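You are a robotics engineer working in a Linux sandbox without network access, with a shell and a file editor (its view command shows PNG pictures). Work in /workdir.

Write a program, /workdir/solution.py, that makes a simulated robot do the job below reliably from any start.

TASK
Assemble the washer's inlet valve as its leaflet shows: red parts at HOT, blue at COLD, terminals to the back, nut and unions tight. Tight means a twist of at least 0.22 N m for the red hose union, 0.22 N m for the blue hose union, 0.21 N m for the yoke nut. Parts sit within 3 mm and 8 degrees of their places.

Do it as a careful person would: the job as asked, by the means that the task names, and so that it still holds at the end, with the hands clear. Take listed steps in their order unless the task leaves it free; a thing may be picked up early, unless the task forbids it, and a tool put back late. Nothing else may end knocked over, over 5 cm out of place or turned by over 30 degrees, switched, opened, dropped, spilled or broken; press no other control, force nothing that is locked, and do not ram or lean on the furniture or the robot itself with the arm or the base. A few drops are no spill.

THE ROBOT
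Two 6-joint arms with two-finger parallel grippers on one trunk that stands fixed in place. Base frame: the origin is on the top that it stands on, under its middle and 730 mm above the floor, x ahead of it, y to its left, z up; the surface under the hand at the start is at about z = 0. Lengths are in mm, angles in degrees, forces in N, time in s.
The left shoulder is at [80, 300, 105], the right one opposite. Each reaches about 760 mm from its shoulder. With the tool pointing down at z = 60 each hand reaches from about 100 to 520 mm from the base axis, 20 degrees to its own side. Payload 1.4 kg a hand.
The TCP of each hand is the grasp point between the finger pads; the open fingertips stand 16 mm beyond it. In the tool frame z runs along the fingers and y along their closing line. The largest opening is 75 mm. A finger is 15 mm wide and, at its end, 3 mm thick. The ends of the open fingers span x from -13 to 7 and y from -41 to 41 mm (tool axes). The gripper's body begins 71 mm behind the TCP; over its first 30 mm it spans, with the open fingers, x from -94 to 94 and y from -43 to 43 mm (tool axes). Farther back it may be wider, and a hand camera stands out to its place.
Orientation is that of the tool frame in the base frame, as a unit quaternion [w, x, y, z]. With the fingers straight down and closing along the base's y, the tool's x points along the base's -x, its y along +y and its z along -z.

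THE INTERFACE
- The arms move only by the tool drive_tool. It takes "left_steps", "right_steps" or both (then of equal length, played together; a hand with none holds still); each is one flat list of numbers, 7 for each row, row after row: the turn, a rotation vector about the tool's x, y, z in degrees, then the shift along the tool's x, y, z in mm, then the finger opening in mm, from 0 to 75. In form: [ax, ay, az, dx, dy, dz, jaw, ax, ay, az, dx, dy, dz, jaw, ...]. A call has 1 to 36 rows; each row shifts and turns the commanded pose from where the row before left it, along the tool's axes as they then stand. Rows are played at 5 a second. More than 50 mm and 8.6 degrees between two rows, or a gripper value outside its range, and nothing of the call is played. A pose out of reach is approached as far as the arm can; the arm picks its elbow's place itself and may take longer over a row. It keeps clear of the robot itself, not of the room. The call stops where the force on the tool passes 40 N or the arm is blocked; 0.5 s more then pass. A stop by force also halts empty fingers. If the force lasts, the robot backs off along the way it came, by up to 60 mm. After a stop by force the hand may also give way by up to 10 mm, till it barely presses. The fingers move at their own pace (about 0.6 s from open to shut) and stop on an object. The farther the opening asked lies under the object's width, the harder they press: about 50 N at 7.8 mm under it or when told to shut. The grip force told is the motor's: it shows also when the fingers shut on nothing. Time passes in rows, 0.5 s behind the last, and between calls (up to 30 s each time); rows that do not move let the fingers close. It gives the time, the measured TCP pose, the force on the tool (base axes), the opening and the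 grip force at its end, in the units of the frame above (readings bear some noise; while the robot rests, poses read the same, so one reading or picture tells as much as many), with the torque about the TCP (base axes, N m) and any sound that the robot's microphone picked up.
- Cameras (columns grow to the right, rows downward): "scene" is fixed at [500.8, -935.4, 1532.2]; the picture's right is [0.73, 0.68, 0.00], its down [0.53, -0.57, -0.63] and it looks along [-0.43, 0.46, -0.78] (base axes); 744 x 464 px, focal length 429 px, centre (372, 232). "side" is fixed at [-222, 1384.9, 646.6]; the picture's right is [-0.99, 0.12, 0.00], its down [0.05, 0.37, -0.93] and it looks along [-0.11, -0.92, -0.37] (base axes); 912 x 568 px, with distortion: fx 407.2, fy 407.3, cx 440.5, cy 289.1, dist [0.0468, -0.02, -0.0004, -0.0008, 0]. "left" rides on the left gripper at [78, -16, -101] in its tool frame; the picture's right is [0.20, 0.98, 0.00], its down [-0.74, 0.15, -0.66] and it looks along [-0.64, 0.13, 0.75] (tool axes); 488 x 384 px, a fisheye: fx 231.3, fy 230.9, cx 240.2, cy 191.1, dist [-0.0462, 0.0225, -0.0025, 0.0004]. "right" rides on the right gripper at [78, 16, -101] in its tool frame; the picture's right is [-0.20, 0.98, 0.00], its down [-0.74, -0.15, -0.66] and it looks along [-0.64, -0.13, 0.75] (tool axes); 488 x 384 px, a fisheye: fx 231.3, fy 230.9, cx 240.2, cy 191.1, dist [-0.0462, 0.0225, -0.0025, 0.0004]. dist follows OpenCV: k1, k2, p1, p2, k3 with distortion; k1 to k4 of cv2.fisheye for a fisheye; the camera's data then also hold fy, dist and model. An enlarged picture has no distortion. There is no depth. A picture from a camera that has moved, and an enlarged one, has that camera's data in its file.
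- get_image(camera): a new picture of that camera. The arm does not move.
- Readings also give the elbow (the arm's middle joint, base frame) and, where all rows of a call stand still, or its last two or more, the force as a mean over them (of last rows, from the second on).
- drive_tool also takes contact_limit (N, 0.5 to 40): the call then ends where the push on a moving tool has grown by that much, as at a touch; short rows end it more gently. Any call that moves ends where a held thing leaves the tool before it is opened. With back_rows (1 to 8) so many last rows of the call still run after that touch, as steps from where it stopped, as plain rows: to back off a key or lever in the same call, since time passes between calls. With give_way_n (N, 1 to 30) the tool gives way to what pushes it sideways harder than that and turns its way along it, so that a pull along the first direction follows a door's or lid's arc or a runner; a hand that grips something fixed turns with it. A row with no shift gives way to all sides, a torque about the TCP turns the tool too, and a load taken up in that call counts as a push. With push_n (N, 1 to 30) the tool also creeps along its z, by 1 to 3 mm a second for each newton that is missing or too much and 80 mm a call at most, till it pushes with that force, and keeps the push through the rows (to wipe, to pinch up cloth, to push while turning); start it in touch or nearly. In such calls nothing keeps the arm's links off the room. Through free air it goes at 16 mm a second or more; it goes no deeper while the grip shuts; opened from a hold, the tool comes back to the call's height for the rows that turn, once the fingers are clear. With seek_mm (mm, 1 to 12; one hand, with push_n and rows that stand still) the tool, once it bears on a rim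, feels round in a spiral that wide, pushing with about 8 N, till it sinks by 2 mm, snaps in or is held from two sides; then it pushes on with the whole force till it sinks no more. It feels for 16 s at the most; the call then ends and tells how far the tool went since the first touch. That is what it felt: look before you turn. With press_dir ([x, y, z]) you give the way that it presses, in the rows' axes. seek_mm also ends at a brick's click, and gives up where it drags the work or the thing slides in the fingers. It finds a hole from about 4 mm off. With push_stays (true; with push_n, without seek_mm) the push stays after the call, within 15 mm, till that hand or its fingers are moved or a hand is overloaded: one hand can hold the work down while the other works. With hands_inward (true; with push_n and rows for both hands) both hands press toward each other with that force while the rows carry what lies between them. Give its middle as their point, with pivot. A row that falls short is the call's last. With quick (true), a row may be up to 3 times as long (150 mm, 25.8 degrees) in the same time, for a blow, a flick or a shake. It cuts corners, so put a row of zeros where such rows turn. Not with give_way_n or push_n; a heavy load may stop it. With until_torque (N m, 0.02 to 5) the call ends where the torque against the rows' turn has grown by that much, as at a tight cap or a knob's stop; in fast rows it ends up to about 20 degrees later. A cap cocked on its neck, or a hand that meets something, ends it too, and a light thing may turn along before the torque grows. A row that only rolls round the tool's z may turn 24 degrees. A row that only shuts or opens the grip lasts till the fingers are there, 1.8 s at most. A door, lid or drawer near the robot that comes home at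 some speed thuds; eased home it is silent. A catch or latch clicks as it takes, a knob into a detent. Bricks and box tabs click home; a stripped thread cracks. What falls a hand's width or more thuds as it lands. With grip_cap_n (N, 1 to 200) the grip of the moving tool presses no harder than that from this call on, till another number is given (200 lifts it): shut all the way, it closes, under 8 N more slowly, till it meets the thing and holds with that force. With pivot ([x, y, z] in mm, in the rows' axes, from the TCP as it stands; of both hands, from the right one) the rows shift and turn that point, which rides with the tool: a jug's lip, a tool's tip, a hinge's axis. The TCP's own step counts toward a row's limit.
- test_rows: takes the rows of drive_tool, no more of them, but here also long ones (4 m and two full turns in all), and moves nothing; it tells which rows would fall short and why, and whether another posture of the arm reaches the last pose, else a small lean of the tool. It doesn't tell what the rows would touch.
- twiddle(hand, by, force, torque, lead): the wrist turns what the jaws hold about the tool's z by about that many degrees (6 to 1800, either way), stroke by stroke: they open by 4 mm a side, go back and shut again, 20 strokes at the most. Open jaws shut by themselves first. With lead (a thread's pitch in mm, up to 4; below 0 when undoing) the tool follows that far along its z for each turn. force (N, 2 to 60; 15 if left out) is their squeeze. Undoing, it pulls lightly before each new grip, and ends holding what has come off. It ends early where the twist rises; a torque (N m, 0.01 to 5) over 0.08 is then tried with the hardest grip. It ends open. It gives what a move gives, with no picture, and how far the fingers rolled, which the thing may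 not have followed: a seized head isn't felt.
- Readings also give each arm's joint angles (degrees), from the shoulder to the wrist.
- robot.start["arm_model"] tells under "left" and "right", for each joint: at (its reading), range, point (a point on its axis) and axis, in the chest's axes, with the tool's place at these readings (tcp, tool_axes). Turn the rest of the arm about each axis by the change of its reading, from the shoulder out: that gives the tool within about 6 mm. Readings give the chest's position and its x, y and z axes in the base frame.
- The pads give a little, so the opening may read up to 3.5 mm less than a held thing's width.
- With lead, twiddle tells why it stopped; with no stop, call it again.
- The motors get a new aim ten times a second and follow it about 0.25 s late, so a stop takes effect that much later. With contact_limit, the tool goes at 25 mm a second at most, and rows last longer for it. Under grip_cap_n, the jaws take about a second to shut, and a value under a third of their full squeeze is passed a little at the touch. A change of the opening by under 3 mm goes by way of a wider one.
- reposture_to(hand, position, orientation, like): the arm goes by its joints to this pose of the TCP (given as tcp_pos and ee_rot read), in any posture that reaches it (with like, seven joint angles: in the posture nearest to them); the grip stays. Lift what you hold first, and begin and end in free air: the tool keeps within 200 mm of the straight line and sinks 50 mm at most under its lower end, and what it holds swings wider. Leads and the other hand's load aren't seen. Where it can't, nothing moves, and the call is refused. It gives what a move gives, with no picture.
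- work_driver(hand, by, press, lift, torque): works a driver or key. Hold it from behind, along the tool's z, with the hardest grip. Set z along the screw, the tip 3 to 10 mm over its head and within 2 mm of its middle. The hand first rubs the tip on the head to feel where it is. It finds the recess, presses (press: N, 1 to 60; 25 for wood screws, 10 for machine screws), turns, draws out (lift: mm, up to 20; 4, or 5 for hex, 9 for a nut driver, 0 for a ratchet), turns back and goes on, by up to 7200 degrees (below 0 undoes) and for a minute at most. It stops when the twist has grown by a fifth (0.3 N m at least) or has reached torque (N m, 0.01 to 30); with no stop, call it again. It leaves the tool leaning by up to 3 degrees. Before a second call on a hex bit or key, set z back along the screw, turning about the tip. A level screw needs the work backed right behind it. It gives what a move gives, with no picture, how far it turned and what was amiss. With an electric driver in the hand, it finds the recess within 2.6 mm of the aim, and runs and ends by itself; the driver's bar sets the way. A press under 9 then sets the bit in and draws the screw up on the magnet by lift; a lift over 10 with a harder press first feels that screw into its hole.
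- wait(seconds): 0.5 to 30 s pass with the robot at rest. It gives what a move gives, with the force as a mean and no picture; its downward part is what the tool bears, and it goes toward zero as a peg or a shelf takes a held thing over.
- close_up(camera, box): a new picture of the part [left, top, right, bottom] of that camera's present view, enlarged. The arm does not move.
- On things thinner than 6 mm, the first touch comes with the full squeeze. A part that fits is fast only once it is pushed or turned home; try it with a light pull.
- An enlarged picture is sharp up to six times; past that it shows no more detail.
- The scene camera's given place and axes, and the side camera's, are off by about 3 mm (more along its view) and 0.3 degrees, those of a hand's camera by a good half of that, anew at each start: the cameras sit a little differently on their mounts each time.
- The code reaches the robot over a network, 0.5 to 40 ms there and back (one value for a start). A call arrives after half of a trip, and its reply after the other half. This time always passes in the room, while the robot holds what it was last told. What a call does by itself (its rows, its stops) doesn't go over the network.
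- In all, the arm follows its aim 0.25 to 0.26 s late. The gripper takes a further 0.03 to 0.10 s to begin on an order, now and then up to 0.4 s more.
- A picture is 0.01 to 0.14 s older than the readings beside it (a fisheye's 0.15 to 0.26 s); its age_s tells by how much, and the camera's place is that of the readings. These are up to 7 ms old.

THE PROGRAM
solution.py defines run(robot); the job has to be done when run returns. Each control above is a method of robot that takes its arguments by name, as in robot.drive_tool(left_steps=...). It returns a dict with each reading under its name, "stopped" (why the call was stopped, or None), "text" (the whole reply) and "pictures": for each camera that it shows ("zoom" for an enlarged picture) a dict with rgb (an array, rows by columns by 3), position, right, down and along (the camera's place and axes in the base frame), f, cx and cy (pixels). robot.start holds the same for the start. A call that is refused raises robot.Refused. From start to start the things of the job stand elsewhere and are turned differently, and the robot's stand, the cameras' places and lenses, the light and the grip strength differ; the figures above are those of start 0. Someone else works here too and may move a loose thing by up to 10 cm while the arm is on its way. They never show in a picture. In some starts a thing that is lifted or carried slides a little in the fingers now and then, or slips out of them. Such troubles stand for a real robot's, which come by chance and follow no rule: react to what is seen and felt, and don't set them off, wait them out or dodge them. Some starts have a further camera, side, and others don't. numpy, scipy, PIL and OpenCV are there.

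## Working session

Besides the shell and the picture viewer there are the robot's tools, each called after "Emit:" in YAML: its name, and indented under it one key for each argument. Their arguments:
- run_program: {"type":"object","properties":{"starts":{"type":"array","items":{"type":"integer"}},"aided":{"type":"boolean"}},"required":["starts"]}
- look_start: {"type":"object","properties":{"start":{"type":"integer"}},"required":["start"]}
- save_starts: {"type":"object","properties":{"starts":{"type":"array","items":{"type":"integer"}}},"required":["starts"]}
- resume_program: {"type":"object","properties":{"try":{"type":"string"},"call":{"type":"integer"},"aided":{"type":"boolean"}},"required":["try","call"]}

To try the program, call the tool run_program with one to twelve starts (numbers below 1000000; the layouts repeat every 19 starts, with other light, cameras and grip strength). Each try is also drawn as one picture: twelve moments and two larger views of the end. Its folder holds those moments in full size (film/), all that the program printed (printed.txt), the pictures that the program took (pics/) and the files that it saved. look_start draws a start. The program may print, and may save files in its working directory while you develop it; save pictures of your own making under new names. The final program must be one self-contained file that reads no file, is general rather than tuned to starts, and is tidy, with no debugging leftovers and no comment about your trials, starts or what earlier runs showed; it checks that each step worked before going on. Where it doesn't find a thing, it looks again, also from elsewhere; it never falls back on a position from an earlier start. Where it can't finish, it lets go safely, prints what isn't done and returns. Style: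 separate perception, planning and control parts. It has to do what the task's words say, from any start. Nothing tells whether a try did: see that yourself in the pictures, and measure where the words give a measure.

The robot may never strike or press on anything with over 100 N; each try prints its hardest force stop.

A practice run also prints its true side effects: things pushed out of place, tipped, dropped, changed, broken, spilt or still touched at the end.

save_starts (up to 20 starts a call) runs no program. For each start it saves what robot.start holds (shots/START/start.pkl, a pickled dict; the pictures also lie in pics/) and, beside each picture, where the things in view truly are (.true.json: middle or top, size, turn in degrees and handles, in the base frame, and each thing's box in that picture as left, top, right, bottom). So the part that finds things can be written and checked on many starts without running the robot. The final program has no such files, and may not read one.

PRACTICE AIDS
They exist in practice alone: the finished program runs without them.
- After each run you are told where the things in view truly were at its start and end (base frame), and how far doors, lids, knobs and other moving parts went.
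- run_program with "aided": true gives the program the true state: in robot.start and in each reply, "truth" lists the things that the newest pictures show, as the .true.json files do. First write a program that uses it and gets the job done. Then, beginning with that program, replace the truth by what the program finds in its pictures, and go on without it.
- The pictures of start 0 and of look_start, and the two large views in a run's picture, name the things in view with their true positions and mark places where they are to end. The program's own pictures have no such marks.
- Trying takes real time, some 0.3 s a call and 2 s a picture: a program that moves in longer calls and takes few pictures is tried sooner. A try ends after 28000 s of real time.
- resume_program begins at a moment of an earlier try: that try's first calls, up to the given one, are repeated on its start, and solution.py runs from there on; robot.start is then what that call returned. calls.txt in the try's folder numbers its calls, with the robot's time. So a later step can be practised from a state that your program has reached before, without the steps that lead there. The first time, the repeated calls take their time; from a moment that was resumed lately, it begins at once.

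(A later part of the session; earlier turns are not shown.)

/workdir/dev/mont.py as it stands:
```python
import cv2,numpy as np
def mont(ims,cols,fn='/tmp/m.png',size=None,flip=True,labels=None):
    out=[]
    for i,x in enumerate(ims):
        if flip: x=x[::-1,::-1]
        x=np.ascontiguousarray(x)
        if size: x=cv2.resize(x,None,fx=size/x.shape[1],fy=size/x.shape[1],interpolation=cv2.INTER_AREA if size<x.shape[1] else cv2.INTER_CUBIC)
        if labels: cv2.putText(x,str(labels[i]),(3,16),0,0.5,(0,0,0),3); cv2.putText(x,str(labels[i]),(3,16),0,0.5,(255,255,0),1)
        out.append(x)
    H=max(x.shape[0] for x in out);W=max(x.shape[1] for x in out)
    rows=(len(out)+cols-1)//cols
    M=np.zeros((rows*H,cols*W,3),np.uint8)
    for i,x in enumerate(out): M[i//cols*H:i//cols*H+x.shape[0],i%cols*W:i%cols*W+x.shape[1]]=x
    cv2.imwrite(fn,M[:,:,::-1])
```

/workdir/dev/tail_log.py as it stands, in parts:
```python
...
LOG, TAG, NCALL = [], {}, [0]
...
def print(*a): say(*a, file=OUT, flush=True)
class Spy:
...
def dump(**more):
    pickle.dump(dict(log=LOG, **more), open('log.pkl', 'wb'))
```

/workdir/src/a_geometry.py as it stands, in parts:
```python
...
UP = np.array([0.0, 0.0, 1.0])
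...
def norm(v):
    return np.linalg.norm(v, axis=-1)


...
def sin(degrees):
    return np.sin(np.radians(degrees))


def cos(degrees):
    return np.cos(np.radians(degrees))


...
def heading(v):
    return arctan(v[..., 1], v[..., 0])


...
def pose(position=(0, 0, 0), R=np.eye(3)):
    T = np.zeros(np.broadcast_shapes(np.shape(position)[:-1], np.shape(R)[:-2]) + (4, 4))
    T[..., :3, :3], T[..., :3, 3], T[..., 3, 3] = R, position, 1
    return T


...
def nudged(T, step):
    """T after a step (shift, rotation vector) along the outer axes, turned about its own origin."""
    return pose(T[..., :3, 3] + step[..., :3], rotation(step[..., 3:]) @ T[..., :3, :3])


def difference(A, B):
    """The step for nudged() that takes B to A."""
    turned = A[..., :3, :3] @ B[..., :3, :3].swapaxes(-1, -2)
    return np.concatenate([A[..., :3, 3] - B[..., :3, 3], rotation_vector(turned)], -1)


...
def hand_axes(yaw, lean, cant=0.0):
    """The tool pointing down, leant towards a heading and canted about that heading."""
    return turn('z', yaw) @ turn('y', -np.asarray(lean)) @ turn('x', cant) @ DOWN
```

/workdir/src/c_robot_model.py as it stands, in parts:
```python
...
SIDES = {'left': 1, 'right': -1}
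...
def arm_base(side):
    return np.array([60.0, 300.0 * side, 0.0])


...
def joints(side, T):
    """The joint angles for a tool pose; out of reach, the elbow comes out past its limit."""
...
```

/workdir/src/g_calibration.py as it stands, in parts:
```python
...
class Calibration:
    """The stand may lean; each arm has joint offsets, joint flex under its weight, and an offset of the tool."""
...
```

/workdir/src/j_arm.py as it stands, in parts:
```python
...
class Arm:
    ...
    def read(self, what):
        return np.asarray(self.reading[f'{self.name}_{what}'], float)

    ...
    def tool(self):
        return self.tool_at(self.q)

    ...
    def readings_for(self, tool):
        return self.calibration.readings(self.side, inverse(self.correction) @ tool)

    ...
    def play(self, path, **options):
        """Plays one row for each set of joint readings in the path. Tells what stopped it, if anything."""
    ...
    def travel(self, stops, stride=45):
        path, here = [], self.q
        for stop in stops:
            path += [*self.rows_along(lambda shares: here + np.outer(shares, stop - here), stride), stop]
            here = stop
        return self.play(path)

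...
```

```bash
cd /workdir; cat dev/x3.py dev/tail_log.py dev/lib.py dev/show.py; cat build.sh
```

```text
import os, base64, zlib
T0 = time.time()
def kind_named(n): return [k for k in KINDS if k.name==n][0]
def truth_pose(t):
    k=t['name'];R=turn('z',t['yaw']+90) if 'coil' in k else turn('z',t['yaw'])
    c=np.array(t['centre'],float)-(R@[7.5,0,0] if k.endswith('coil') else 0);c[2]=t['foot_top_z'][0]
    return pose(c,R)
def varied(arm, tools, count):
    q = arm.readings_for(tools); chosen = [np.argmin(norm(q - arm.q))]
    while len(chosen) < count:
        chosen.append(np.argmax(norm(q[:, None] - q[chosen]).min(1)))
    out, here = [], arm.q
    while chosen:
        i = min(chosen, key=lambda i: norm(q[i] - here)); chosen.remove(i); out.append(tools[i]); here = q[i]
    return out
def info(arm): return f"F {arm.read('contact_force')} M {arm.read('ft_torque')} w {arm.opening} ff {arm.read('finger_force')}"
class Job:
    def __init__(self, robot):
        self.robot = robot; self.cal = Calibration(); self.arms = [Arm(robot, h, self.cal) for h in SIDES]; self.bench = None
        self.posts = {}
    def other(self, arm): return self.arms[arm is self.arms[0]]
    def go(self, arm, tool):
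        arm.go(tool, Relief((self.bench.shapes(arm.load) if self.bench else [(STAND, np.eye(4))]) + self.other(arm).body()))
    def park(self, arm):
        q = np.array([arm.side * 25, -20, 105, 70, 0, 0.])
        if norm(arm.q - q) > 8: self.go(arm, arm.tool_at(q))
    def watch(self, arm):
        arm.jaw = 10
        T = watch_post(arm, self.bench.valve, Relief(self.bench.fixtures()))
        if norm(difference(T, arm.tool)) > 10: self.go(arm, T)
    def opening(self):
        cal = self.cal; TAG.update(tag='valve')
        for arm in self.arms:
            self.go(arm, lookouts(arm, np.array([400, 20, VALVE_TOP]), [330], [0], [18])[0])
            f = find_valve(arm.picture()); cal.learn(arm.side, arm.q, f)
            self.bench = Bench(cal.valve)
            tools = lookouts(arm, cal.valve[:3, 3], [200, 240, 290], [-70, -35, 0, 35, 70], [0, 12, 25], [-20, 0, 20])
            tools = tools[usable(arm, tools, Relief(self.bench.shapes()), 18) & (tools[:, 2, 3] > 135)]
            for T in varied(arm, tools, 7):
                self.go(arm, T)
                f = best_fit(VALVE, cal.valve, [arm.close_up(cal.valve[:3, 3], 230)], doubt(5, 1.5), (8, 4, 2, 1, .6), 12, 0.6)
                LOG[-1].update(fits=[('valve', f.pose)])
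                if f.score > 0.5: cal.learn(arm.side, arm.q, f)
            print(cal.valve[:3, 3], heading(cal.valve[:3, 0]), rotation_vector(cal.stand[:3, :3]), cal.errors[arm.side][:6])
            self.park(arm)
        self.bench = bench = Bench(cal.valve); seen = self.robot.seen
        v = [t for t in seen.values() if 'valve body' in t['name']][0]
        W = cal.valve @ inverse(pose([v['centre'][0] - 3., v['centre'][1], VALVE_TOP]))
        bench.things = [Thing(kind_named(t['name']), W @ truth_pose(t)) for t in seen.values() if 'valve' not in t['name']]
        print(len(bench.things))
    def snapshot(self, name):
        pic = lambda a: dict(a.first_picture, rgb=np.zeros_like(a.first_picture['rgb']))
        S = dict(call=self.robot.base + NCALL[0], cal=self.cal.__dict__, valve=self.bench.valve,
                 arms=[dict(mount=a.mount, jaw=a.jaw, correction=a.correction, first_picture=pic(a), held=self.bench.things.index(a.load) if a.load else None, load_pose=getattr(a, 'load_pose', None)) for a in self.arms],
                 things=[(t.kind.name, t.pose, None if t.step is None else [s is t.step for s in STEPS].index(True)) for t in self.bench.things])
        pickle.dump(S, open(f'snap_{name}.pkl', 'wb')); print('SNAP', name, S['call'], 't', getattr(self.robot, 't', 0), 'real', round(time.time() - T0), 'cpu', round(time.process_time()))
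    @staticmethod
    def restore(robot, S):
        self = Job.__new__(Job); self.robot = robot; self.cal = Calibration(); self.cal.__dict__.update(S['cal']); self.arms = []; robot.base = S['call']
        self.bench = Bench(S['valve'])
        for n, T, i in S['things']:
            t = Thing(kind_named(n), T); t.step = None if i is None else STEPS[i]; self.bench.things.append(t)
        for name, d in zip(SIDES, S['arms']):
            a = Arm.__new__(Arm); a.robot, a.name, a.side, a.calibration, a.reading = robot, name, SIDES[name], self.cal, robot.start
            a.__dict__.update(d); a.lens = Lens(a.first_picture); a.load = None if d['held'] is None else self.bench.things[d['held']]; self.arms.append(a)
        return self
    def measure(self, arm, part, cov, reaches=(2, 1, .5, .3), tries=1):
        v = arm.close_up(part.middle, part.kind.shape.radius * 2.6).behind(self.bench.shapes(part))
        f = best_fit(part.kind.shape, part.pose, [v], cov / 4, reaches, tries, .7)
        LOG[-1].update(fits=[(part.kind.name, f.pose)])
        print('   fit', TAG['tag'], round(f.score, 2), difference(f.pose, part.pose))
        return f
    def both(self, worker, part, cov):
        bench = self.bench; views = []; assembly = bench.assembly(part); fits = []
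        for arm in (worker, self.other(worker)):
            if worker.load is part: part.pose = worker.tool @ worker.load_pose
            v = arm.close_up(part.middle, max(110 if arm is worker else 150, part.kind.shape.radius * 2.4)).behind(self.other(arm).body())
            f = Fit(assembly, bench.valve, [v.behind([(part.kind.shape, part.pose)])], doubt(1.5, .3), (3, 1.5, .8, .5))
            C = bench.valve @ inverse(f.pose); fits.append((round(f.score, 2), difference(f.pose, bench.valve)))
            arm.correction = C @ arm.correction; v.camera = C @ v.camera
            LOG[-1].update(tool=arm.tool, pair=NCALL[0] - (arm is not worker), worker=arm is worker, held=worker.load is part, assembly=[(t.kind.name, t.pose) for t in bench.things if t.step and t is not part])
            if worker.load is part: part.pose = worker.tool @ worker.load_pose
            v.blockers = worker.body() + self.other(worker).body() + [(assembly, bench.valve)]; views.append(v)
        f = Fit(part.kind.shape, part.pose, views, cov, (2, 1, .5, .3))
        for e in LOG[-2:]: e.update(fits=[(part.kind.name, f.pose), ('valve', bench.valve)])
        print('   anchors', *fits[0], *fits[1]); print('   both', TAG['tag'], round(f.score, 2), difference(f.pose, part.pose))
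        part.pose = f.pose
        if worker.load is part: worker.load_pose = inverse(worker.tool) @ part.pose
    def pick(self, arm, part, tr):
        TAG.update(tag='hover'); arm.jaw = WIDE_OPEN; arm.correction = np.eye(4)
        self.go(arm, backed_off(part.pose @ tr.grip, 35))
        part.pose = self.measure(arm, part, doubt((4, 4, 3), (.3, .3, 3)), (4, 2, 1, .5, .3), 8).pose
        arm.jaw = min(tr.hold.width + JAW_PLAY, 75)
        arm.line(backed_off(part.pose @ tr.grip, 6), rest=3)
        TAG.update(tag='near')
        part.pose = self.measure(arm, part, doubt((1., 1., 1.), (.2, .2, 2))).pose
        goal = part.pose @ tr.grip
        arm.line(goal, contact_limit=10); arm.settle(goal, .7)
        print('   at grasp', difference(arm.tool, goal), 'z', part.pose[2, 3])
        arm.set_jaw(0, 2, grip_cap_n=tr.hold.squeeze)
        rel = inverse(arm.tool) @ part.pose; rel[1, 3] = 0
        arm.load, arm.load_pose = part, rel
        arm.line(raised(arm.tool, 25)); print('   lifted', info(arm))
        self.in_hand(arm)
    def in_hand(self, arm):
        part = arm.load; part.pose = arm.tool @ arm.load_pose; TAG.update(tag='held')
        part.pose = self.measure(arm, part, doubt((.3, .2, .3), (.5, .7, .5), arm.tool), (1, .5, .3)).pose
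        arm.load_pose = inverse(arm.tool) @ part.pose
    def seat_of(self, step):
        seat = self.bench.valve @ step.seat
        if step.onto:
            base = self.bench.fitted(step.onto, step.seat)
            seat[:2, 3] = apply(base.pose, [0, 0, base.kind.height])[:2]
        return seat
    def aimed(self, arm, seat):
        rel = inverse(seat) @ upright(arm.tool @ arm.load_pose)
        a = heading(rel[:3, 0]); p = arm.load.kind.period
        return seat @ spin(a if p < 90 else a - wrap(a, p)) @ inverse(arm.load_pose)
    def release(self, arm, hold):
        arm.set_jaw(hold.width + JAW_PLAY, 2, grip_cap_n=200); arm.load = None
    def press_in(self, arm, part, step):
        seat = self.seat_of(step); level = step.entry
        for k in range(5):
            TAG.update(tag='aim'); self.both(arm, part, doubt(1.5, 1.5))
            goal = self.aimed(arm, seat)
            if k and difference(part.pose, seat)[2] < step.drop + 1.5: return True
            arm.settle(raised(goal, level + 2.5)); print('   above', difference(arm.tool, goal))
            if step.twist: return True
            stop = arm.line(raised(goal, step.drop - 4 * (step.drop == 0)), stride=4, contact_limit=8)
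            d = difference(arm.tool, goal); print('   down', d, info(arm)); level = d[2]
            if d[2] < step.drop + 1.5: return True
    def install(self, step):
        bench = self.bench; seat = bench.valve @ step.seat
        part = min(bench.loose(step.kind), key=lambda t: norm(t.middle - seat[:3, 3] - [0, step.seat[1, 3] * 5, 0]))
        for k in range(3):
            relief = Relief(bench.shapes(part)); tr = plan_transfer(self.arms, bench, part, step, relief); arm = tr.arm; other = self.other(arm)
            print('==', step.kind.name, arm.name, tr.final, 'lean', round(180 - tilt(tr.grip)), arm.readings_for(tr.goal @ tr.grip).round())
            if not tr.final or (part.middle - bench.valve[:3, 3])[1] * other.side > 20: self.park(other)
            else: self.watch(other)
            self.pick(arm, part, tr)
            if tr.final: break
            self.go(arm, raised(tr.goal @ inverse(arm.load_pose), 10)); self.in_hand(arm); goal = tr.goal @ inverse(arm.load_pose)
            arm.line(raised(goal, -5), stride=3, contact_limit=6); print('   staged', difference(arm.tool, goal), info(arm))
            part.pose = tr.goal; self.release(arm, tr.hold); arm.line(raised(arm.tool, 30))
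        self.go(arm, raised(tr.goal @ inverse(arm.load_pose), step.entry - step.drop + 7)); self.watch(other)
        if not self.press_in(arm, part, step): raise Trouble('not in')
        if step.twist:
            self.snapshot('screw%d' % [s is step for s in STEPS].index(True)); self.screw(arm, part, step)
        self.release(arm, tr.hold); part.pose = self.seat_of(step) @ inverse(self.aimed_spin(arm, step)) if 0 else self.seat_of(step)
        arm.line(raised(arm.tool, step.entry - step.drop + 8))
        TAG.update(tag='seated'); self.both(arm, part, doubt((1.5, 1.5, 1.5 + step.drop / 4), 3)); part.step = step
        print('   seated at', difference(part.pose, seat))
    def screw(self, arm, part, step):
        raise Trouble('screw')
def experiment(robot):
    if SNAP: job = Job.restore(robot, pickle.loads(zlib.decompress(base64.b64decode(SNAP))))
    else:
        job = Job(robot); job.opening(); job.snapshot('open')
    for i in TODO:
        if callable(i): i(job)
        else: job.install(STEPS[i]); job.snapshot(i)
def run(robot):
    try: experiment(Spy(robot))
    except Exception: print(traceback.format_exc())
    dump()
def e_nut(job):
    arm = [a for a in job.arms if a.load][0]; part = arm.load; step = STEPS[9]; seat = job.bench.valve @ step.seat
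    goal = job.aimed(arm, seat)
    def state(name):
        T = arm.tool @ arm.load_pose; print(name, difference(T, seat)[:3], 'tilt', round(tilt(T), 1), 'yaw', round(heading(T[:3, 0])), info(arm), 't', job.robot.t)
    def about(T, a): return seat @ spin(a) @ inverse(seat) @ T
    def stroke(T, a, lead, **o):
        n = int(abs(a) / 8.2) + 1; s = np.linspace(0, 1, n + 1)[1:]
        return arm.play(arm.readings_for(raised(about(T, a * s), lead * s)), **o)
    stroke(arm.tool, 60, 0); goal = job.aimed(arm, seat); arm.settle(raised(goal, step.entry + 2))
    arm.line(raised(goal, step.entry - 8), stride=2, contact_limit=7); state('touch')
    TAG.update(tag='nut'); job.both(arm, part, doubt(1.5, 1.5)); state('seen')
    for k in range(7):
        goal = job.aimed(arm, seat); T = raised(goal, difference(arm.tool, goal)[2])
        stroke(T, -120, 0, push_n=3, press_dir=(-arm.tool[2, :3]).tolist(), until_torque=.25); state('turned')
        goal = job.aimed(arm, seat); T = raised(goal, difference(arm.tool, goal)[2])
        part.pose = arm.tool @ arm.load_pose
        arm.set_jaw(36, 2); arm.load = None; state('open')
        if k % 2 == 0: job.both(arm, part, doubt(1.5, 3)); print('   nut at', difference(part.pose, seat), heading(part.pose[:3, 0]))
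        stroke(T, 120, 0); state('back')
        arm.set_jaw(0, 2, grip_cap_n=30); arm.load = part; state('shut')
SNAP = None


# ---- development only ----
import pickle, time, traceback
np.set_printoptions(precision=2, suppress=True, linewidth=170)
LOG, TAG, NCALL = [], {}, [0]
say, OUT = print, open('out.txt', 'w')
def print(*a): say(*a, file=OUT, flush=True)
class Spy:
    def __init__(s, robot):
        s.robot, s.start, s.Refused, s.base = robot, robot.start, robot.Refused, 0
        s.seen = {(t['name'], tuple(t['centre'])): t for t in robot.start.get('truth', [])}
    def __getattr__(s, name):
        def call(**kw):
            NCALL[0] += 1
            s.last = r = getattr(s.robot, name)(**kw)
            if 't' in r: s.t = r['t']
            s.seen.update({(t['name'], tuple(t['centre'])): t for t in r.get('truth', [])})
            if r.get('stopped'): print('   [%d] stopped:' % (s.base + NCALL[0]), 'touch' if 'as much as was asked' in r['stopped'] else r['stopped'])
            lines = [l for l in r.get('text', '').split('\n') if not l.startswith(('left_', 'right_', 't:', 'chest')) and 'joints allow' not in l and l != r.get('stopped')]
            if lines and name not in ('get_image', 'close_up'): print('   [%d]' % (s.base + NCALL[0]), name, ' | '.join(lines)[:400])
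            return r
        return call
def _logged(method):
    def wrapped(self, *a, **k):
        v = method(self, *a, **k)
        data = dict(list(self.robot.last['pictures'].values())[0])
        data['rgb'] = cv2.imencode('.png', np.ascontiguousarray(data['rgb']), [cv2.IMWRITE_PNG_COMPRESSION, 1])[1]
        LOG.append(dict(TAG, data=data, side=self.side, q=self.q, opening=self.opening, mount=self.mount, tool=self.tool, call=NCALL[0],
                        valve=self.calibration.valve, truth=self.robot.last.get('truth'), args=a))
        v.index = len(LOG) - 1
        return v
    return wrapped
Arm.picture, Arm.close_up = _logged(Arm.picture), _logged(Arm.close_up)
def dump(**more):
    pickle.dump(dict(log=LOG, **more), open('log.pkl', 'wb'))
import sys,pickle,os,time,glob,json
for f in sorted(glob.glob('/workdir/src/*.py')): exec(compile(open(f).read(),f,'exec'))
from mont import *
np.set_printoptions(precision=2,suppress=True,linewidth=170)
def load_start(s): return pickle.load(open(f'/workdir/shots/{s%19}/start.pkl','rb'))
class FakeRobot:
    def __init__(s,n): s.start=load_start(n)
def overlay(view,items,scale=1,col=(0,255,0)):
    im=cv2.resize(view.rgb,None,fx=scale,fy=scale,interpolation=cv2.INTER_CUBIC)
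    for shape,T in items:
        for u in view.outline(shape,T,3/scale/view.scale(T[:3,3]))[1]:
            x,y=np.round((u+.5)*scale-.5).astype(int); im[y,x]=col
    return im
def truth(s):
    out={}
    for f in glob.glob(f'/workdir/shots/{s%19}/pics/*.true.json'):
        for t in json.load(open(f))['things']: out[(t['name'],tuple(t['centre']))]=t
    return list(out.values())
def load_log(name):
    D=pickle.load(open(glob.glob(f'/workdir/runs/{name}*/log.pkl')[0],'rb'))
    return D
def view_of(e,tool=None):
    d=dict(e['data']);d['rgb']=cv2.imdecode(d['rgb'],1)
    tool=e['tool'] if tool is None else tool
    return View(d,tool@e['mount'],[(fingers(e['opening'],0.5),tool),(PALM,tool)])
def recalibrate(D):
    class F: pass
    cal=Calibration();S=D['sightings'];cal.sightings=list(S[:-1]);cal.valve=D['valve']
    side,q,seen,w=S[-1];f=F();f.pose=cal.tool(side,q)@seen;f.information=w.T@w*4
    cal.learn(side,q,f);return cal
def ortho(views,V,z,xs,ys,res=1.0):
    X,Y=np.meshgrid(np.arange(*xs,res),np.arange(*ys,res),indexing='ij')
    P=apply(V,np.stack([X.ravel(),Y.ravel(),0*X.ravel()],1));P[:,2]=z
    best=np.zeros(len(P));out=np.zeros((len(P),3),np.uint8)
    for v in views:
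        ok=v.shows(P);d=v.eye-P;q=ok*v.lens.f[0]/norm(d)*unit(d)[:,2]**4
        uv=np.float32(v.project(P)).reshape(*X.shape,2);im=cv2.remap(v.rgb,uv[...,0],uv[...,1],cv2.INTER_LINEAR).reshape(-1,3)
        m=q>best;out[m]=im[m];best[m]=q[m]
    im=out.reshape(*X.shape,3)[::-1,::-1].copy()
    for x in range(int(np.ceil(xs[0]/50))*50,xs[1],50):
        r=int((xs[1]-x)/res)-1;im[r,::6]=(0,255,0);cv2.putText(im,str(x),(2,r),0,.45,(255,255,0),1)
    for y in range(int(np.ceil(ys[0]/50))*50,ys[1],50):
        c=int((ys[1]-y)/res)-1;im[::6,c]=(0,255,0);cv2.putText(im,str(y),(c,12),0,.45,(255,255,0),1)
    return im
from lib import *
# show.py run first:last|i,j,k [cols size nofit]
D=load_log(sys.argv[1]);L=D['log']
if len(sys.argv)==2:
    print(' '.join(f"{i}:{e['tag']}"+('/'+e['fits'][0][0].split()[-1][:5] if e.get('fits') else '') for i,e in enumerate(L)));sys.exit()
idx=[]
for a in sys.argv[2].split(','):
    idx+=list(range(*map(int,a.split(':')))) if ':' in a else [int(a)]
SH={k.name:k.shape for k in KINDS};SH['valve']=VALVE
ims=[]
for i in idx:
    e=L[i];v=view_of(e)
    ims.append(overlay(v,[(SH[n],T) for n,T in e.get('fits',[]) if len(sys.argv)<6]))
mont(ims,int(sys.argv[3]) if len(sys.argv)>3 else 4,size=int(sys.argv[4]) if len(sys.argv)>4 else 400,labels=[f"{i} {L[i]['tag']}" for i in idx])
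#!/bin/bash
cd /workdir; cat src/*.py "$@" > solution.py; python3 -c "compile(open('solution.py').read(),'s','exec')"; wc -l solution.py
```

```bash
cd /workdir; ls runs; ls runs/017_start5 runs/017_start5/film; cat runs/017_start5/out.txt | cut -c1-260; tail -5 runs/016_start5/out.txt | cut -c1-200; python3 - <<'P'
import json
print(json.dumps(json.load(open('shots/5/pics/000_scene.true.json')),indent=0)[:3000])
P
```

```text
002_start8
003_start0
004_start0
005_start0
006_start7
007_start8
008_start0
009_start4
010_start12
011_start12
011_start5
012_start5
013_start5
014_start5
015_start5
016_start12
016_start4
016_start5
017_start5
runs/017_start5:
calls.txt
film
film.png
log.pkl
out.txt
pics
printed.txt
solution.py

runs/017_start5/film:
00_0s.png
01_25s.png
02_45s.png
03_68s.png
04_95s.png
05_118s.png
06_148s.png
07_176s.png
08_220s.png
09_278s.png
10_326s.png
11_394s.png
touch [ 0.54  1.01 11.5 ] tilt 0.2 yaw -89 F [ 0.6 -0.6  1.2] M [ 0.06  0.01 -0.04] w 27.2 ff 30.9 t 353.5
   anchors 0.5 [ 0.6   1.4  -0.14  0.34  0.27  0.23] 0.63 [ 0.08 -0.05  0.21 -0.03 -0.1   0.06]
   both nut 0.69 [-0.18 -0.03 -0.28 -1.58 -0.64  0.47]
seen [-0.49 -0.22 11.5 ] tilt 1.9 yaw -89 F [ 0.6 -0.6  1.2] M [ 0.06  0.01 -0.04] w 27.2 ff 30.9 t 353.5
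turned [-0.15  0.59  6.05] tilt 0.6 yaw 152 F [-4.7  1.9  4.9] M [0.03 0.09 0.05] w 27.2 ff 30.9 t 357.8
open [-0.56  0.79  6.35] tilt 0.6 yaw 152 F [ 1.6 -0.4  1.3] M [ 0.01  0.03 -0.02] w 36.2 ff 0.0 t 359.2
   anchors 0.58 [-0.09  0.33  0.28 -0.2  -0.58 -0.1 ] 0.63 [ 0.02  0.09 -0.05  0.01 -0.04  0.01]
   both nut 0.71 [0.66 0.06 0.54 0.52 0.49 1.16]
   nut at [  0.5    0.65   6.59  -0.02  -0.38 153.38] 153.47175328818085
back [ 0.72 -2.44  1.76] tilt 0.7 yaw -89 F [-4.3  3.2 -3.2] M [-0.05  0.01 -0.02] w 36.2 ff 0.0 t 363.0
shut [-0.24 -1.44  2.05] tilt 0.8 yaw -89 F [-3.4  3.6  0. ] M [-0.21 -0.13 -0.02] w 27.1 ff 31.0 t 364.3
turned [0.4  0.1  0.34] tilt 0.5 yaw 152 F [-3.8  2.4  6.4] M [-0.01 -0.13  0.07] w 27.1 ff 30.8 t 367.9
open [0.1  0.39 0.55] tilt 0.5 yaw 152 F [ 0.8 -1.   1.1] M [0.   0.03 0.02] w 36.1 ff 0.0 t 369.4
back [ 1.38 -1.64 -3.89] tilt 0.4 yaw -89 F [-0.3  0.7  0.5] M [ 0.02  0.   -0.02] w 36.1 ff 0.0 t 372.9
shut [ 0.59 -0.73 -3.48] tilt 0.4 yaw -89 F [-3.4  2.7 -0.2] M [-0.11 -0.05 -0.03] w 27.1 ff 31.2 t 374.2
turned [ 0.33 -0.54 -4.94] tilt 0.7 yaw 152 F [-4.8  2.9  3.7] M [-0.12 -0.05  0.05] w 27.1 ff 30.4 t 377.9
open [ 0.06 -0.11 -4.53] tilt 0.6 yaw 152 F [ 0.1 -0.6  1.8] M [0.01 0.03 0.03] w 36.1 ff 0.0 t 379.2
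   anchors 0.48 [-0.35 -0.49 -0.04 -0.02 -0.07  0.12] 0.6 [ 0.09  0.09 -0.07  0.04 -0.08  0.07]
   both nut 0.16 [-0.23 -0.54 -0.22  3.67  0.27 -0.34]
   nut at [  0.1   -1.08  -5.16   1.    -4.06 151.56] 151.73121465637783
back [-8.51  0.39 -7.72] tilt 2.1 yaw -95 F [-5.5  3.4  0.6] M [-0.26 -0.09 -1.15] w 39.5 ff 23.2 t 383.0
shut [-8.46  0.32 -7.55] tilt 2.3 yaw -95 F [-5.6  3.2  0.4] M [-0.34 -0.2  -1.02] w 39.4 ff 30.9 t 384.0
   [344] stopped: stopped in row 10 (left hand): the torque grew by the amount asked; the commanded pose is now the measured one
turned [-3.08 -8.24 -8.08] tilt 2.5 yaw -156 F [ 1.2 -2.6  2.6] M [ 0.15 -0.18  0.03] w 26.6 ff 29.8 t 386.5
open [-3.22 -8.62 -8.07] tilt 2.4 yaw -156 F [-0.4 -0.3 -0.2] M [0.   0.04 0.01] w 35.5 ff 0.0 t 388.1
back [ 0.83 18.3  -6.22] tilt 3.8 yaw -37 F [3.3 2.4 4.7] M [ 0.08  0.03 -0.09] w 35.5 ff 0.0 t 391.6
   [347] stopped: stopped in row 2 (left hand): the held thing left the tool; the commanded pose is now the measured one
shut [-6.27 28.11 -8.49] tilt 5.3 yaw -37 F [ 3.4 -2.9  0.9] M [ 0.06 -0.01  0.02] w 0.0 ff 40.8 t 393.7
Traceback (most recent call last):
  File "solution.py", line 1253, in run
    try: experiment(Spy(robot))
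         ~~~~~~~~~~^^^^^^^^^^^^
  File "solution.py", line 1250, in experiment
    if callable(i): i(job)
                    ~^^^^^
  File "solution.py", line 1270, in e_nut
    stroke(T, -120, 0, push_n=3, press_dir=(-arm.tool[2, :3]).tolist(), until_torque=.25); state('turned')
    ~~~~~~^^^^^^^^^^^^^^^^^^^^^^^^^^^^^^^^^^^^^^^^^^^^^^^^^^^^^^^^^^^^^^^^^^^^^^^^^^^^^^^
  File "solution.py", line 1264, in stroke
    return arm.play(arm.readings_for(raised(about(T, a * s), lead * s)), **o)
           ~~~~~~~~^^^^^^^^^^^^^^^^^^^^^^^^^^^^^^^^^^^^^^^^^^^^^^^^^^^^^^^^^^
  File "solution.py", line 1004, in play
    self.reading = self.robot.drive_tool(**steps, **options)
                   ~~~~~~~~~~~~~~~~~~~~~^^^^^^^^^^^^^^^^^^^^
  File "solution.py", line 1070, in call
    s.last = r = getattr(s.robot, name)(**kw)
                 ~~~~~~~~~~~~~~~~~~~~~~^^^^^^
Refused: row 1 steps farther than a row can; nothing moved

                                                                       ~~~~~~~~~~^^^^^^^^^^^^^^^^^
  File "solution.py", line 1243, in screw
    raise Trouble('screw')
<run_path>.Trouble: screw

{
"time_s": 0.0,
"things": [
{
"name": "diaphragm",
"centre": [
172.0,
203.0,
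20.0
],
"size": [
26.0,
26.0,
16.0
],
"yaw": 45.0,
"tilt": 0,
"foot_top_z": [
12.0,
28.0
],
"box": [
299,
265,
310,
274
]
},
{
"name": "plunger",
"centre": [
312.0,
455.0,
26.0
],
"size": [
10.0,
10.0,
28.0
],
"yaw": 177.0,
"tilt": 0,
"foot_top_z": [
12.0,
40.0
],
"box": [
284,
316,
290,
333
]
},
{
"name": "plunger guide",
"centre": [
295.0,
287.0,
35.0
],
"size": [
33.0,
31.0,
46.0
],
"yaw": -127.0,
"tilt": 0,
"foot_top_z": [
12.0,
58.0
],
"box": [
258,
275,
274,
299
]
},
{
"name": "red coil",
"centre": [
521.0,
-253.0,
17.0
],
"size": [
38.0,
53.0,
34.0
],
"yaw": 119.0,
"tilt": 0,
"foot_top_z": [
0.0,
35.0
],
"box": [
122,
238,
139,
252
]
},
{
"name": "strainer",
"centre": [
481.0,
439.0,
28.0
],
"size": [
17.0,
17.0,
31.0
],
"yaw": -52.0,
"tilt": 0,
"foot_top_z": [
12.0,
43.0
],
"box": [
174,
335,
188,
357
]
},
{
"name": "hose washer",
"centre": [
239.0,
260.0,
22.0
],
"size": [
26.0,
24.0,
4.0
],
"yaw": -90.0,
"tilt": 0,
"foot_top_z": [
20.0,
24.0
],
"box": [
280,
279,
292,
285
]
},
{
"name": "diaphragm",
"centre": [
141.0,
-66.0,
8.0
],
"size": [
26.0,
26.0,
16.0
],
"yaw": -53.0,
"tilt": 0,
"foot_top_z": [
0.0,
16.0
],
"box": [
273,
241,
282,
248
]
},
{
"name": "plunger",
"centre": [
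409.0,
-207.0,
26.0
],
"size": [
10.0,
10.0,
28.0
],
"yaw": -38.0,
"tilt": 0,
"foot_top_z": [
12.0,
40.0
]
},
{
"name": "plunger guide",
"centre": [
396.0,
-265.0,
35.0
],
"size": [
33.0,
31.0,
46.0
],
"yaw": -112.0,
"tilt": 0,
"foot_top_z": [
12.0,
58.0
]
},
{
"name": "blue coil",
"centre": [
262.0,
408.0,
29.0
],
"size": [
38.0,
53.0,
34.0
],
"yaw": -84.0,
"tilt": 0,
"foot_top_z": [
12.0,
47.0
],
"box": [
288,
292,
319,
319
]
},
{
"name": "strainer",
"centre": [
173.0,
100.0,
28.0
],
"size": [
17.0,
17.0,
31.0
],
"yaw": -62.0,
"tilt": 0,
"foot_top_z": [
12.0,
43.0
],
"box": [
284,
248,
291,
261
]
},
{
"name": "coil yoke",
"centre": [
229.0,
145.0,
22.0
],
"size": [
124.0,
26.0,
4.0
],
"yaw": -90.0,
"tilt": 0,
"foot_top_z": [
20.0,
24.0
],
"box": [
260,
257,
287,
275
]
},
{
"name": "red hose union",
"centre": [
192.0,
-209.0,
35.0
],
"size": [
36.0,
36.0,
45.0
],
"yaw": -175.0,
"tilt": 0,
"foot_top_z": [
12.0,
57.0
],
"box": [
240,
220,
253,
236
]
},
{
"name": "blue hose union",
"centre": [
341.0,
395.0,
35.0
],
"size": [
36.0,
36.0,
45.0
],
"yaw": -61.0,
"tilt": 0,
"foot_top_z": [
12.0,
57.0
],
"box": [
250,
298,
271,
327
]
},
{
"name": "yoke nut",
"centre": [
244.0,
30.0,
21.0
],
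"size": [
28.0,
28.0,
17.0
],
"yaw": -151.0,
"tilt": 0,
"foot_top_z": [
12.0,
29.0
],
"box": [
247,
250,
258,
258
]
},
{
"name": "valve body",
"centre": [
372.0,
70.0,
60.0
],
"size": [
230.0,
156.0,
97.0
],
"yaw": -90.0,
"tilt": 0,
"foot_top_z": [
12.0,
109.0
],
"box": [
167,
245,
251,
292
]
}
]
}
```

View /workdir/start0/pics/000_scene.png

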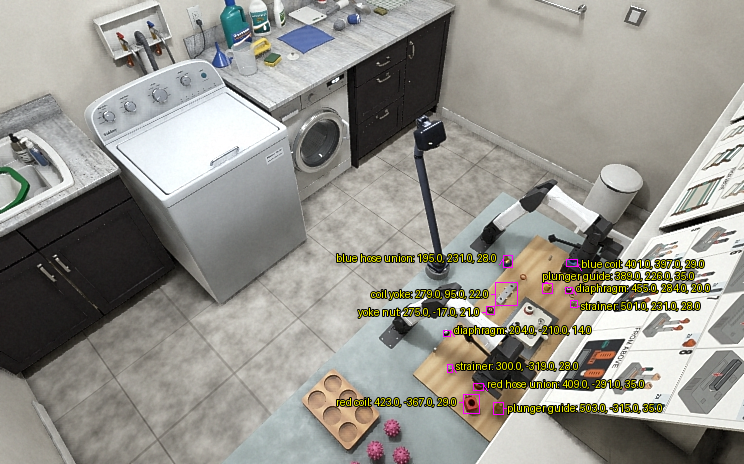

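```bash
cd /workdir; tail -32 runs/017_start5/calls.txt | cut -c1-330; grep -n "==" runs/016_start5/out.txt; cat runs/016_start5/out.txt | cut -c1-200 | tail -75 | head -60
```

```text
316 343.1 s drive_tool
317 344.0 s drive_tool
318 344.9 s drive_tool
319 347.1 s drive_tool
320 348.1 s drive_tool
321 349.0 s drive_tool
322 349.9 s drive_tool
323 350.8 s drive_tool
324 351.7 s drive_tool
325 353.5 s drive_tool
326 353.5 s close_up
327 353.7 s close_up
328 357.8 s drive_tool
329 359.2 s drive_tool
330 359.2 s close_up
331 359.3 s close_up
332 363.0 s drive_tool
333 364.3 s drive_tool
334 367.9 s drive_tool
335 369.4 s drive_tool
336 372.9 s drive_tool
337 374.2 s drive_tool
338 377.9 s drive_tool
339 379.2 s drive_tool
340 379.2 s close_up
341 379.4 s close_up
342 383.0 s drive_tool
343 384.0 s drive_tool
344 386.5 s drive_tool
345 388.1 s drive_tool
346 391.6 s drive_tool
347 393.7 s drive_tool
5:== diaphragm left True lean 0 [-22.  26.  86.  69.   1. -97.]
25:== diaphragm left True lean 15 [-38.  34.  72.  63.  10.  37.]
40:== plunger left True lean 10 [-28.  27.  80.  65.  -4. -27.]
55:== plunger right True lean 20 [45. 39. 63. 62. 10. 29.]
69:== plunger guide left True lean 15 [-29.  23.  86.  59.  -7. -28.]
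94:== plunger guide right True lean 20 [44. 37. 65. 58. -0. -1.]
119:== red coil right False lean 15 [ 55.   1. 121.  47.  -8. -33.]
128:== red coil left True lean 20 [-30.  19.  91.  54.  -9. -28.]
143:== blue coil left True lean 20 [-39.  29.  76.  60. -12. -38.]
168:== coil yoke left True lean 20 [-32.  26.  77.  67.  17.  57.]
183:== yoke nut left True lean 15 [-34.  27.  74.  65.  -0.  -3.]
   lifted F [-0.4 -0.3 -3. ] M [-0.05 -0.04  0.03] w 37.6 ff 26.2
   fit held 0.54 [-0.19  0.08  0.51  0.05  0.34 -0.31]
   anchors 0.81 [ 0.74 -0.15 -0.74  0.04 -0.12  0.21] 0.67 [ 0.65  0.2   0.2   0.24  0.01 -0.12]
   both aim 0.59 [-0.36 -0.34 -0.39  0.37  0.86 -0.12]
   above [-0.05  0.27 43.78  0.33  0.05  0.1 ]
   [239] stopped: touch
   down [-0.14  0.89  0.59 -0.14  0.29  0.13] F [-1.3  0.8 -0.8] M [0.05 0.   0.  ] w 37.6 ff 25.8
   anchors 0.47 [-0.62  0.67  0.4  -0.16 -0.05 -0.05] 0.64 [-0.16  0.14 -0.34 -0.04  0.04  0.02]
   both seated 0.69 [0.2  0.55 1.03 0.38 0.07 0.74]
   seated at [0.51 1.53 1.03 0.38 0.07 0.74]
SNAP 6 243 t 264.6 real 408 cpu 17
== blue coil left True lean 20 [-39.  29.  76.  60. -12. -38.]
   fit hover 0.63 [0.02 0.72 0.53 0.38 0.08 0.08]
   fit near 0.62 [-0.6   0.26 -0.05  0.04 -0.03  0.1 ]
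   at grasp [-0.12  0.32 -0.51 -0.02 -0.1  -0.17] z 12.47498462885124
   lifted F [ 3.1  0.7 -0.2] M [0.04 0.08 0.06] w 37.6 ff 27.2
   fit held 0.63 [ 0.26 -0.07  0.43 -0.38 -0.02 -0.5 ]
   anchors 0.77 [ 0.42  0.28 -0.39  0.01 -0.24  0.13] 0.7 [-0.09 -0.03  0.01 -0.03 -0.06  0.05]
   both aim 0.59 [-0.33 -0.29 -0.13  0.76  0.18 -0.24]
   above [ 0.24  0.21 44.68 -0.19 -0.13  0.21]
   [258] stopped: touch
   down [-1.65  0.79  1.64  0.05  0.21  0.14] F [-3.4  3.7 -2.3] M [ 0.01 -0.02  0.  ] w 37.6 ff 27.1
   anchors 0.35 [-0.61  0.05 -0.42  0.15 -0.41  0.01] 0.6 [-0.04 -0.03  0.01 -0.04  0.01  0.02]
   both aim 0.54 [ 0.41  0.2  -0.01 -0.84 -0.33  0.07]
   above [0.17 0.16 4.46 0.   0.19 0.12]
   [264] stopped: touch
   down [-1.27  0.67  2.    0.02  0.08  0.01] F [-4.5  3.6 -2.1] M [-0.03  0.   -0.02] w 37.6 ff 27.1
   anchors 0.5 [-0.31 -0.58  0.61 -0.07  0.67 -0.11] 0.6 [-0.04 -0.05  0.06 -0.03  0.    0.  ]
   both aim 0.62 [ 0.16  0.25 -0.07  0.34  0.02  0.18]
   above [-0.44  0.29  5.01 -0.06  0.22 -0.15]
   [272] stopped: touch
   down [-1.24  0.72  0.84 -0.18  0.11 -0.17] F [-2.   1.2 -1.6] M [ 0.02 -0.02 -0.01] w 37.6 ff 27.7
   anchors 0.44 [ 0.29  0.53 -0.35  0.15 -0.34 -0.1 ] 0.59 [ 0.01 -0.03  0.07  0.07  0.05 -0.03]
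   both seated 0.62 [-1.43  0.1   0.89  0.23  0.37  0.34]
   seated at [-1.54  0.16  0.89  0.23  0.37  0.34]
SNAP 7 276 t 297.8 real 475 cpu 20
== coil yoke left True lean 20 [-32.  26.  77.  67.  17.  57.]
   fit hover 0.73 [-0.35  1.03  0.03  0.02 -0.04  0.25]
   fit near 0.6 [-0.01 -0.42 -0.49 -0.31  0.08 -0.28]
   at grasp [-0.5  -0.18 -0.25  0.09  0.2  -0.11] z 19.539802634141374
   lifted F [ 0.6 -0.5 -3.4] M [ 0.   -0.04  0.  ] w 25.7 ff 26.4
   fit held 0.63 [ 0.04 -0.64 -0.13  0.01  0.42 -0.05]
   anchors 0.7 [ 0.37  0.52 -0.69 -0.45 -0.34  0.26] 0.64 [ 0.24  0.59 -0.49  0.09 -0.04 -0.04]
   both aim 0.54 [-0.07  0.33 -0.19  0.05  0.34  0.94]
   above [ 0.85 -0.36 26.6  -0.23 -0.29 -0.2 ]
   [296] stopped: touch
   down [-0.88 -0.15  0.71 -0.23 -0.29 -0.2 ] F [-2.1  0.5 -1.1] M [ 0.03  0.01 -0.01] w 25.7 ff 25.6
   anchors 0.61 [-0.67 -0.94 -0.1   0.31 -0.05 -0.38] 0.6 [ 0.04 -0.16 -0.1   0.02  0.25 -0.06]
   both seated 0.66 [ 0.07  0.34  1.    0.13 -0.71 -0.79]
   seated at [ 0.07  0.34  1.    0.13 -0.71 -0.79]
SNAP 8 300 t 323.1 real 514 cpu 21
== yoke nut left True lean 15 [-34.  27.  74.  65.  -0.  -3.]
   fit hover 0.26 [-6.23  2.26  5.87 -0.   -0.12 12.2 ]
   fit near 0.48 [ 4.05 -2.59 -5.23 -0.01  0.52 16.5 ]
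   at grasp [ 0.06 -0.26 -0.04 -0.24 -0.06 -0.19] z 12.640108302360938
   lifted F [-0.1  0.4 -0.5] M [-0.04  0.02 -0.02] w 27.2 ff 31.0
   fit held 0.56 [ 1.01 -0.07 -0.47 -0.23  0.21  1.12]
   anchors 0.82 [-0.29 -1.23 -0.97 -0.24 -0.09 -0.07] 0.6 [ 0.29 -0.05 -0.18  0.02  0.1  -0.07]
   both aim 0.58 [ 1.11 -0.39 -0.47  1.46 -2.15  0.51]
   above [ 0.43 -0.66 21.09  0.11 -0.19 -0.21]
```

```bash
cd /workdir; python3 - <<'P'
s=open('dev/tail_log.py').read()
s=s.replace("LOG, TAG, NCALL = [], {}, [0]","LOG, TAG, NCALL, CALLS = [], {}, [0], []")
s=s.replace("            if 't' in r: s.t = r['t']\n","            if 't' in r: s.t = r['t']\n            CALLS.append((name, kw, {k: v for k, v in r.items() if k not in ('pictures', 'truth')}, dict(TAG)))\n")
s=s.replace("dict(log=LOG, **more)","dict(log=LOG, calls=CALLS, **more)")
open('dev/tail_log.py','w').write(s)
P
cat > dev/x4.py <<'P'
def info(arm): return f"F {arm.read('contact_force')} M {arm.read('ft_torque')} w {arm.opening} ff {arm.read('finger_force')}"
def experiment(robot):
    print('clock', time.time())
    cal = Calibration(); arms = [Arm(robot, h, cal) for h in SIDES]
    CALLS.append(('start', {}, {k: v for k, v in robot.start.items() if k not in ('pictures', 'truth')}, {}))
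    v = [t for t in robot.seen.values() if 'valve body' in t['name']][0]; V = np.array([v['centre'][0] - 3., v['centre'][1], 47])
    arm = arms[0] if V[1] > 30 else arms[1]; rng = np.random.default_rng(1)
    def step(d, rest=1, **o):
        d = np.r_[d, np.zeros(6 - len(d))]; T = arm.read_pose; goal = nudged(T, d)
        n = int(max(norm(d[:3]) / o.pop('stride', 40), norm(d[3:]) / 8)) + 1
        path = [joints(arm.side, nudged(T, d * (k + 1) / n)) for k in range(n)]
        arm.play(path + [path[-1]] * rest, **o); print(TAG['tag'], d, '->', difference(arm.read_pose, T), info(arm), robot.t)
    P = V + [-22, 0, 70]; yaw = heading(P - arm_base(arm.side)); arm.jaw = 0
    TAG.update(tag='go'); arm.travel([arm.readings_for(pose(P + [0, 0, 60], hand_axes(yaw, 15)))])
    for k in range(14):
        TAG.update(tag='wander'); H = P + [0, 0, 60] + rng.uniform(-1, 1, 3) * [90, 120, 20] + [-90, arm.side * 100, 20]
        arm.travel([arm.readings_for(pose(H, hand_axes(heading(H - arm_base(arm.side)) + rng.uniform(-70, 70), rng.uniform(0, 25))))])
    TAG.update(tag='go'); arm.travel([arm.readings_for(pose(P + [0, 0, 60], hand_axes(yaw, 15)))])
    step([0, 0, -60]); r = np.r_[cos(yaw), sin(yaw), 0]; t = np.cross(UP, r)
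    for name, d in (('z', -UP), ('z', UP), ('r', r), ('r', -r), ('t', t), ('t', -t)):
        TAG.update(tag=name)
        for k in range(5): step(d)
    TAG.update(tag='rest'); step(0 * UP, rest=8)
    for o in (dict(contact_limit=8), dict(contact_limit=16), dict(push_n=3), dict(push_n=8), dict(push_n=3, push_stays=True)):
        TAG.update(tag='down'); h = arm.tool[2, 3] - 47 - 16
        if 'push_n' in o:
            step(-(h + 8) * UP, stride=4, contact_limit=8); TAG.update(tag='push'); step(0 * UP, rest=8, press_dir=(-arm.tool[2, :3]).tolist(), **o)
        else: step(-(h + 8) * UP, stride=4, **o)
        TAG.update(tag='rest'); step(0 * UP, rest=3)
        TAG.update(tag='up'); step(15 * UP); step(-3 * UP)
    for o in (dict(), dict(contact_limit=15), dict(until_torque=.5), dict(give_way_n=20), dict()):
        TAG.update(tag='free ' + str(o)); step(10 * UP, **o); step(-10 * UP)
    print('clock', time.time())
def run(robot):
    try: experiment(Spy(robot))
    except Exception: print(traceback.format_exc())
    dump()
P
./build.sh dev/tail_log.py dev/x4.py
```

```text
1128 solution.py
```

Emit:
run_program:
  starts: [5,4,12]
  aided: true

```text
start 5: the program ran to its end; ended at 109 s after 81 calls; force stops 0; side effects: none; picture: runs/018_start5/film.png
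truly, at the start (base frame, mm): diaphragm middle [172.0, 203.0, 20.0], turned 45.0 degrees; plunger middle [312.0, 455.0, 26.0], turned 177.0 degrees; plunger guide middle [295.0, 287.0, 35.0], turned -127.0 degrees; red coil middle [521.0, -253.0, 17.0], turned 119.0 degrees; strainer middle [481.0, 439.0, 28.0], turned -52.0 degrees; hose washer middle [239.0, 260.0, 22.0], turned -90.0 degrees; diaphragm middle [141.0, -66.0, 8.0], turned -53.0 degrees; plunger middle [409.0, -207.0, 26.0], turned -38.0 degrees; plunger guide middle [396.0, -265.0, 35.0], turned -112.0 degrees; blue coil middle [262.0, 408.0, 29.0], turned -84.0 degrees; strainer middle [173.0, 100.0, 28.0], turned -62.0 degrees; coil yoke middle [229.0, 145.0, 22.0], turned -90.0 degrees; red hose union middle [192.0, -209.0, 35.0], turned -175.0 degrees; blue hose union middle [341.0, 395.0, 35.0], turned -61.0 degrees; yoke nut middle [244.0, 30.0, 21.0], turned -151.0 degrees; valve body middle [372.0, 70.0, 60.0], turned -90.0 degrees
truly, at the end (base frame, mm): diaphragm middle [172.0, 203.0, 20.0], turned 45.0 degrees; plunger middle [312.0, 455.0, 26.0], turned 177.0 degrees; plunger guide middle [295.0, 287.0, 35.0], turned -127.0 degrees; red coil middle [521.0, -253.0, 17.0], turned 119.0 degrees; strainer middle [481.0, 439.0, 28.0], turned -52.0 degrees; hose washer middle [239.0, 260.0, 22.0], turned -90.0 degrees; diaphragm middle [141.0, -66.0, 8.0], turned -53.0 degrees; plunger middle [409.0, -207.0, 26.0], turned -38.0 degrees; plunger guide middle [396.0, -265.0, 35.0], turned -112.0 degrees; blue coil middle [262.0, 408.0, 29.0], turned -84.0 degrees; strainer middle [173.0, 100.0, 28.0], turned -62.0 degrees; coil yoke middle [229.0, 145.0, 22.0], turned -90.0 degrees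; red hose union middle [192.0, -209.0, 35.0], turned -175.0 degrees; blue hose union middle [341.0, 395.0, 35.0], turned -62.0 degrees; yoke nut middle [244.0, 30.0, 21.0], turned -151.0 degrees; valve body middle [372.0, 70.0, 60.0], turned -90.0 degrees

start 4: the program ran to its end; ended at 0 s after 0 calls; force stops 0; side effects: none; picture: runs/018_start4/film.png
truly, at the start (base frame, mm): diaphragm middle [226.0, 158.0, 20.0], turned 113.0 degrees; plunger middle [299.0, 161.0, 26.0], turned -87.0 degrees; plunger guide middle [537.0, 300.0, 35.0], turned -112.0 degrees; red coil middle [189.0, -215.0, 17.0], turned -65.0 degrees; strainer middle [201.0, 39.0, 16.0], turned 8.0 degrees; hose washer middle [289.0, 110.0, 22.0], turned -90.0 degrees; diaphragm middle [535.0, -369.0, 20.0], turned -168.0 degrees; plunger middle [528.0, -205.0, 26.0], turned 36.0 degrees; plunger guide middle [300.0, -416.0, 35.0], turned -30.0 degrees; blue coil middle [439.0, 328.0, 29.0], turned 129.0 degrees; strainer middle [217.0, -101.0, 28.0], turned -53.0 degrees; hose washer middle [289.0, -270.0, 22.0], turned -90.0 degrees; coil yoke middle [279.0, -5.0, 22.0], turned -90.0 degrees; red hose union middle [364.0, -405.0, 35.0], turned -70.0 degrees; blue hose union middle [252.0, 229.0, 35.0], turned 88.0 degrees; yoke nut middle [313.0, -155.0, 21.0], turned -105.0 degrees
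truly, at the end (base frame, mm): diaphragm middle [226.0, 158.0, 20.0], turned 113.0 degrees; plunger middle [299.0, 161.0, 26.0], turned -87.0 degrees; plunger guide middle [537.0, 300.0, 35.0], turned -112.0 degrees; red coil middle [189.0, -215.0, 17.0], turned -65.0 degrees; strainer middle [201.0, 39.0, 16.0], turned 8.0 degrees; hose washer middle [289.0, 110.0, 22.0], turned -90.0 degrees; diaphragm middle [535.0, -369.0, 20.0], turned -168.0 degrees; plunger middle [528.0, -205.0, 26.0], turned 36.0 degrees; plunger guide middle [300.0, -416.0, 35.0], turned -30.0 degrees; blue coil middle [439.0, 328.0, 29.0], turned 129.0 degrees; strainer middle [217.0, -101.0, 28.0], turned -53.0 degrees; hose washer middle [289.0, -270.0, 22.0], turned -90.0 degrees; coil yoke middle [279.0, -5.0, 22.0], turned -90.0 degrees; red hose union middle [364.0, -405.0, 35.0], turned -70.0 degrees; blue hose union middle [252.0, 229.0, 35.0], turned 88.0 degrees; yoke nut middle [313.0, -155.0, 21.0], turned -105.0 degrees

start 12: the program ran to its end; ended at 0 s after 0 calls; force stops 0; side effects: none; picture: runs/018_start12/film.png
truly, at the start (base frame, mm): diaphragm middle [330.0, 328.0, 20.0], turned 116.0 degrees; plunger middle [367.0, 183.0, 26.0], turned 169.0 degrees; plunger guide middle [394.0, 364.0, 35.0], turned -109.0 degrees; red coil middle [468.0, -249.0, 29.0], turned -130.0 degrees; strainer middle [484.0, 332.0, 28.0], turned 120.0 degrees; hose washer middle [239.0, 210.0, 22.0], turned -90.0 degrees; diaphragm middle [354.0, -379.0, 20.0], turned 18.0 degrees; plunger middle [368.0, -327.0, 26.0], turned -175.0 degrees; plunger guide middle [229.0, -298.0, 35.0], turned -14.0 degrees; blue coil middle [316.0, 404.0, 29.0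], turned 126.0 degrees; strainer middle [231.0, -34.0, 28.0], turned 167.0 degrees; hose washer middle [239.0, -170.0, 22.0], turned -90.0 degrees; coil yoke middle [229.0, 95.0, 22.0], turned -90.0 degrees; red hose union middle [201.0, -235.0, 35.0], turned 10.0 degrees; blue hose union middle [192.0, 356.0, 35.0], turned 28.0 degrees; yoke nut middle [169.0, -32.0, 21.0], turned -35.0 degrees
truly, at the end (base frame, mm): diaphragm middle [330.0, 328.0, 20.0], turned 116.0 degrees; plunger middle [367.0, 183.0, 26.0], turned 169.0 degrees; plunger guide middle [394.0, 364.0, 35.0], turned -109.0 degrees; red coil middle [468.0, -249.0, 29.0], turned -130.0 degrees; strainer middle [484.0, 332.0, 28.0], turned 120.0 degrees; hose washer middle [239.0, 210.0, 22.0], turned -90.0 degrees; diaphragm middle [354.0, -379.0, 20.0], turned 18.0 degrees; plunger middle [368.0, -327.0, 26.0], turned -175.0 degrees; plunger guide middle [229.0, -298.0, 35.0], turned -14.0 degrees; blue coil middle [316.0, 404.0, 29.0], turned 126.0 degrees; strainer middle [231.0, -34.0, 28.0], turned 167.0 degrees; hose washer middle [239.0, -170.0, 22.0], turned -90.0 degrees; coil yoke middle [229.0, 95.0, 22.0], turned -90.0 degrees; red hose union middle [201.0, -235.0, 35.0], turned 10.0 degrees; blue hose union middle [192.0, 356.0, 35.0], turned 28.0 degrees; yoke nut middle [169.0, -32.0, 21.0], turned -35.0 degrees
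```

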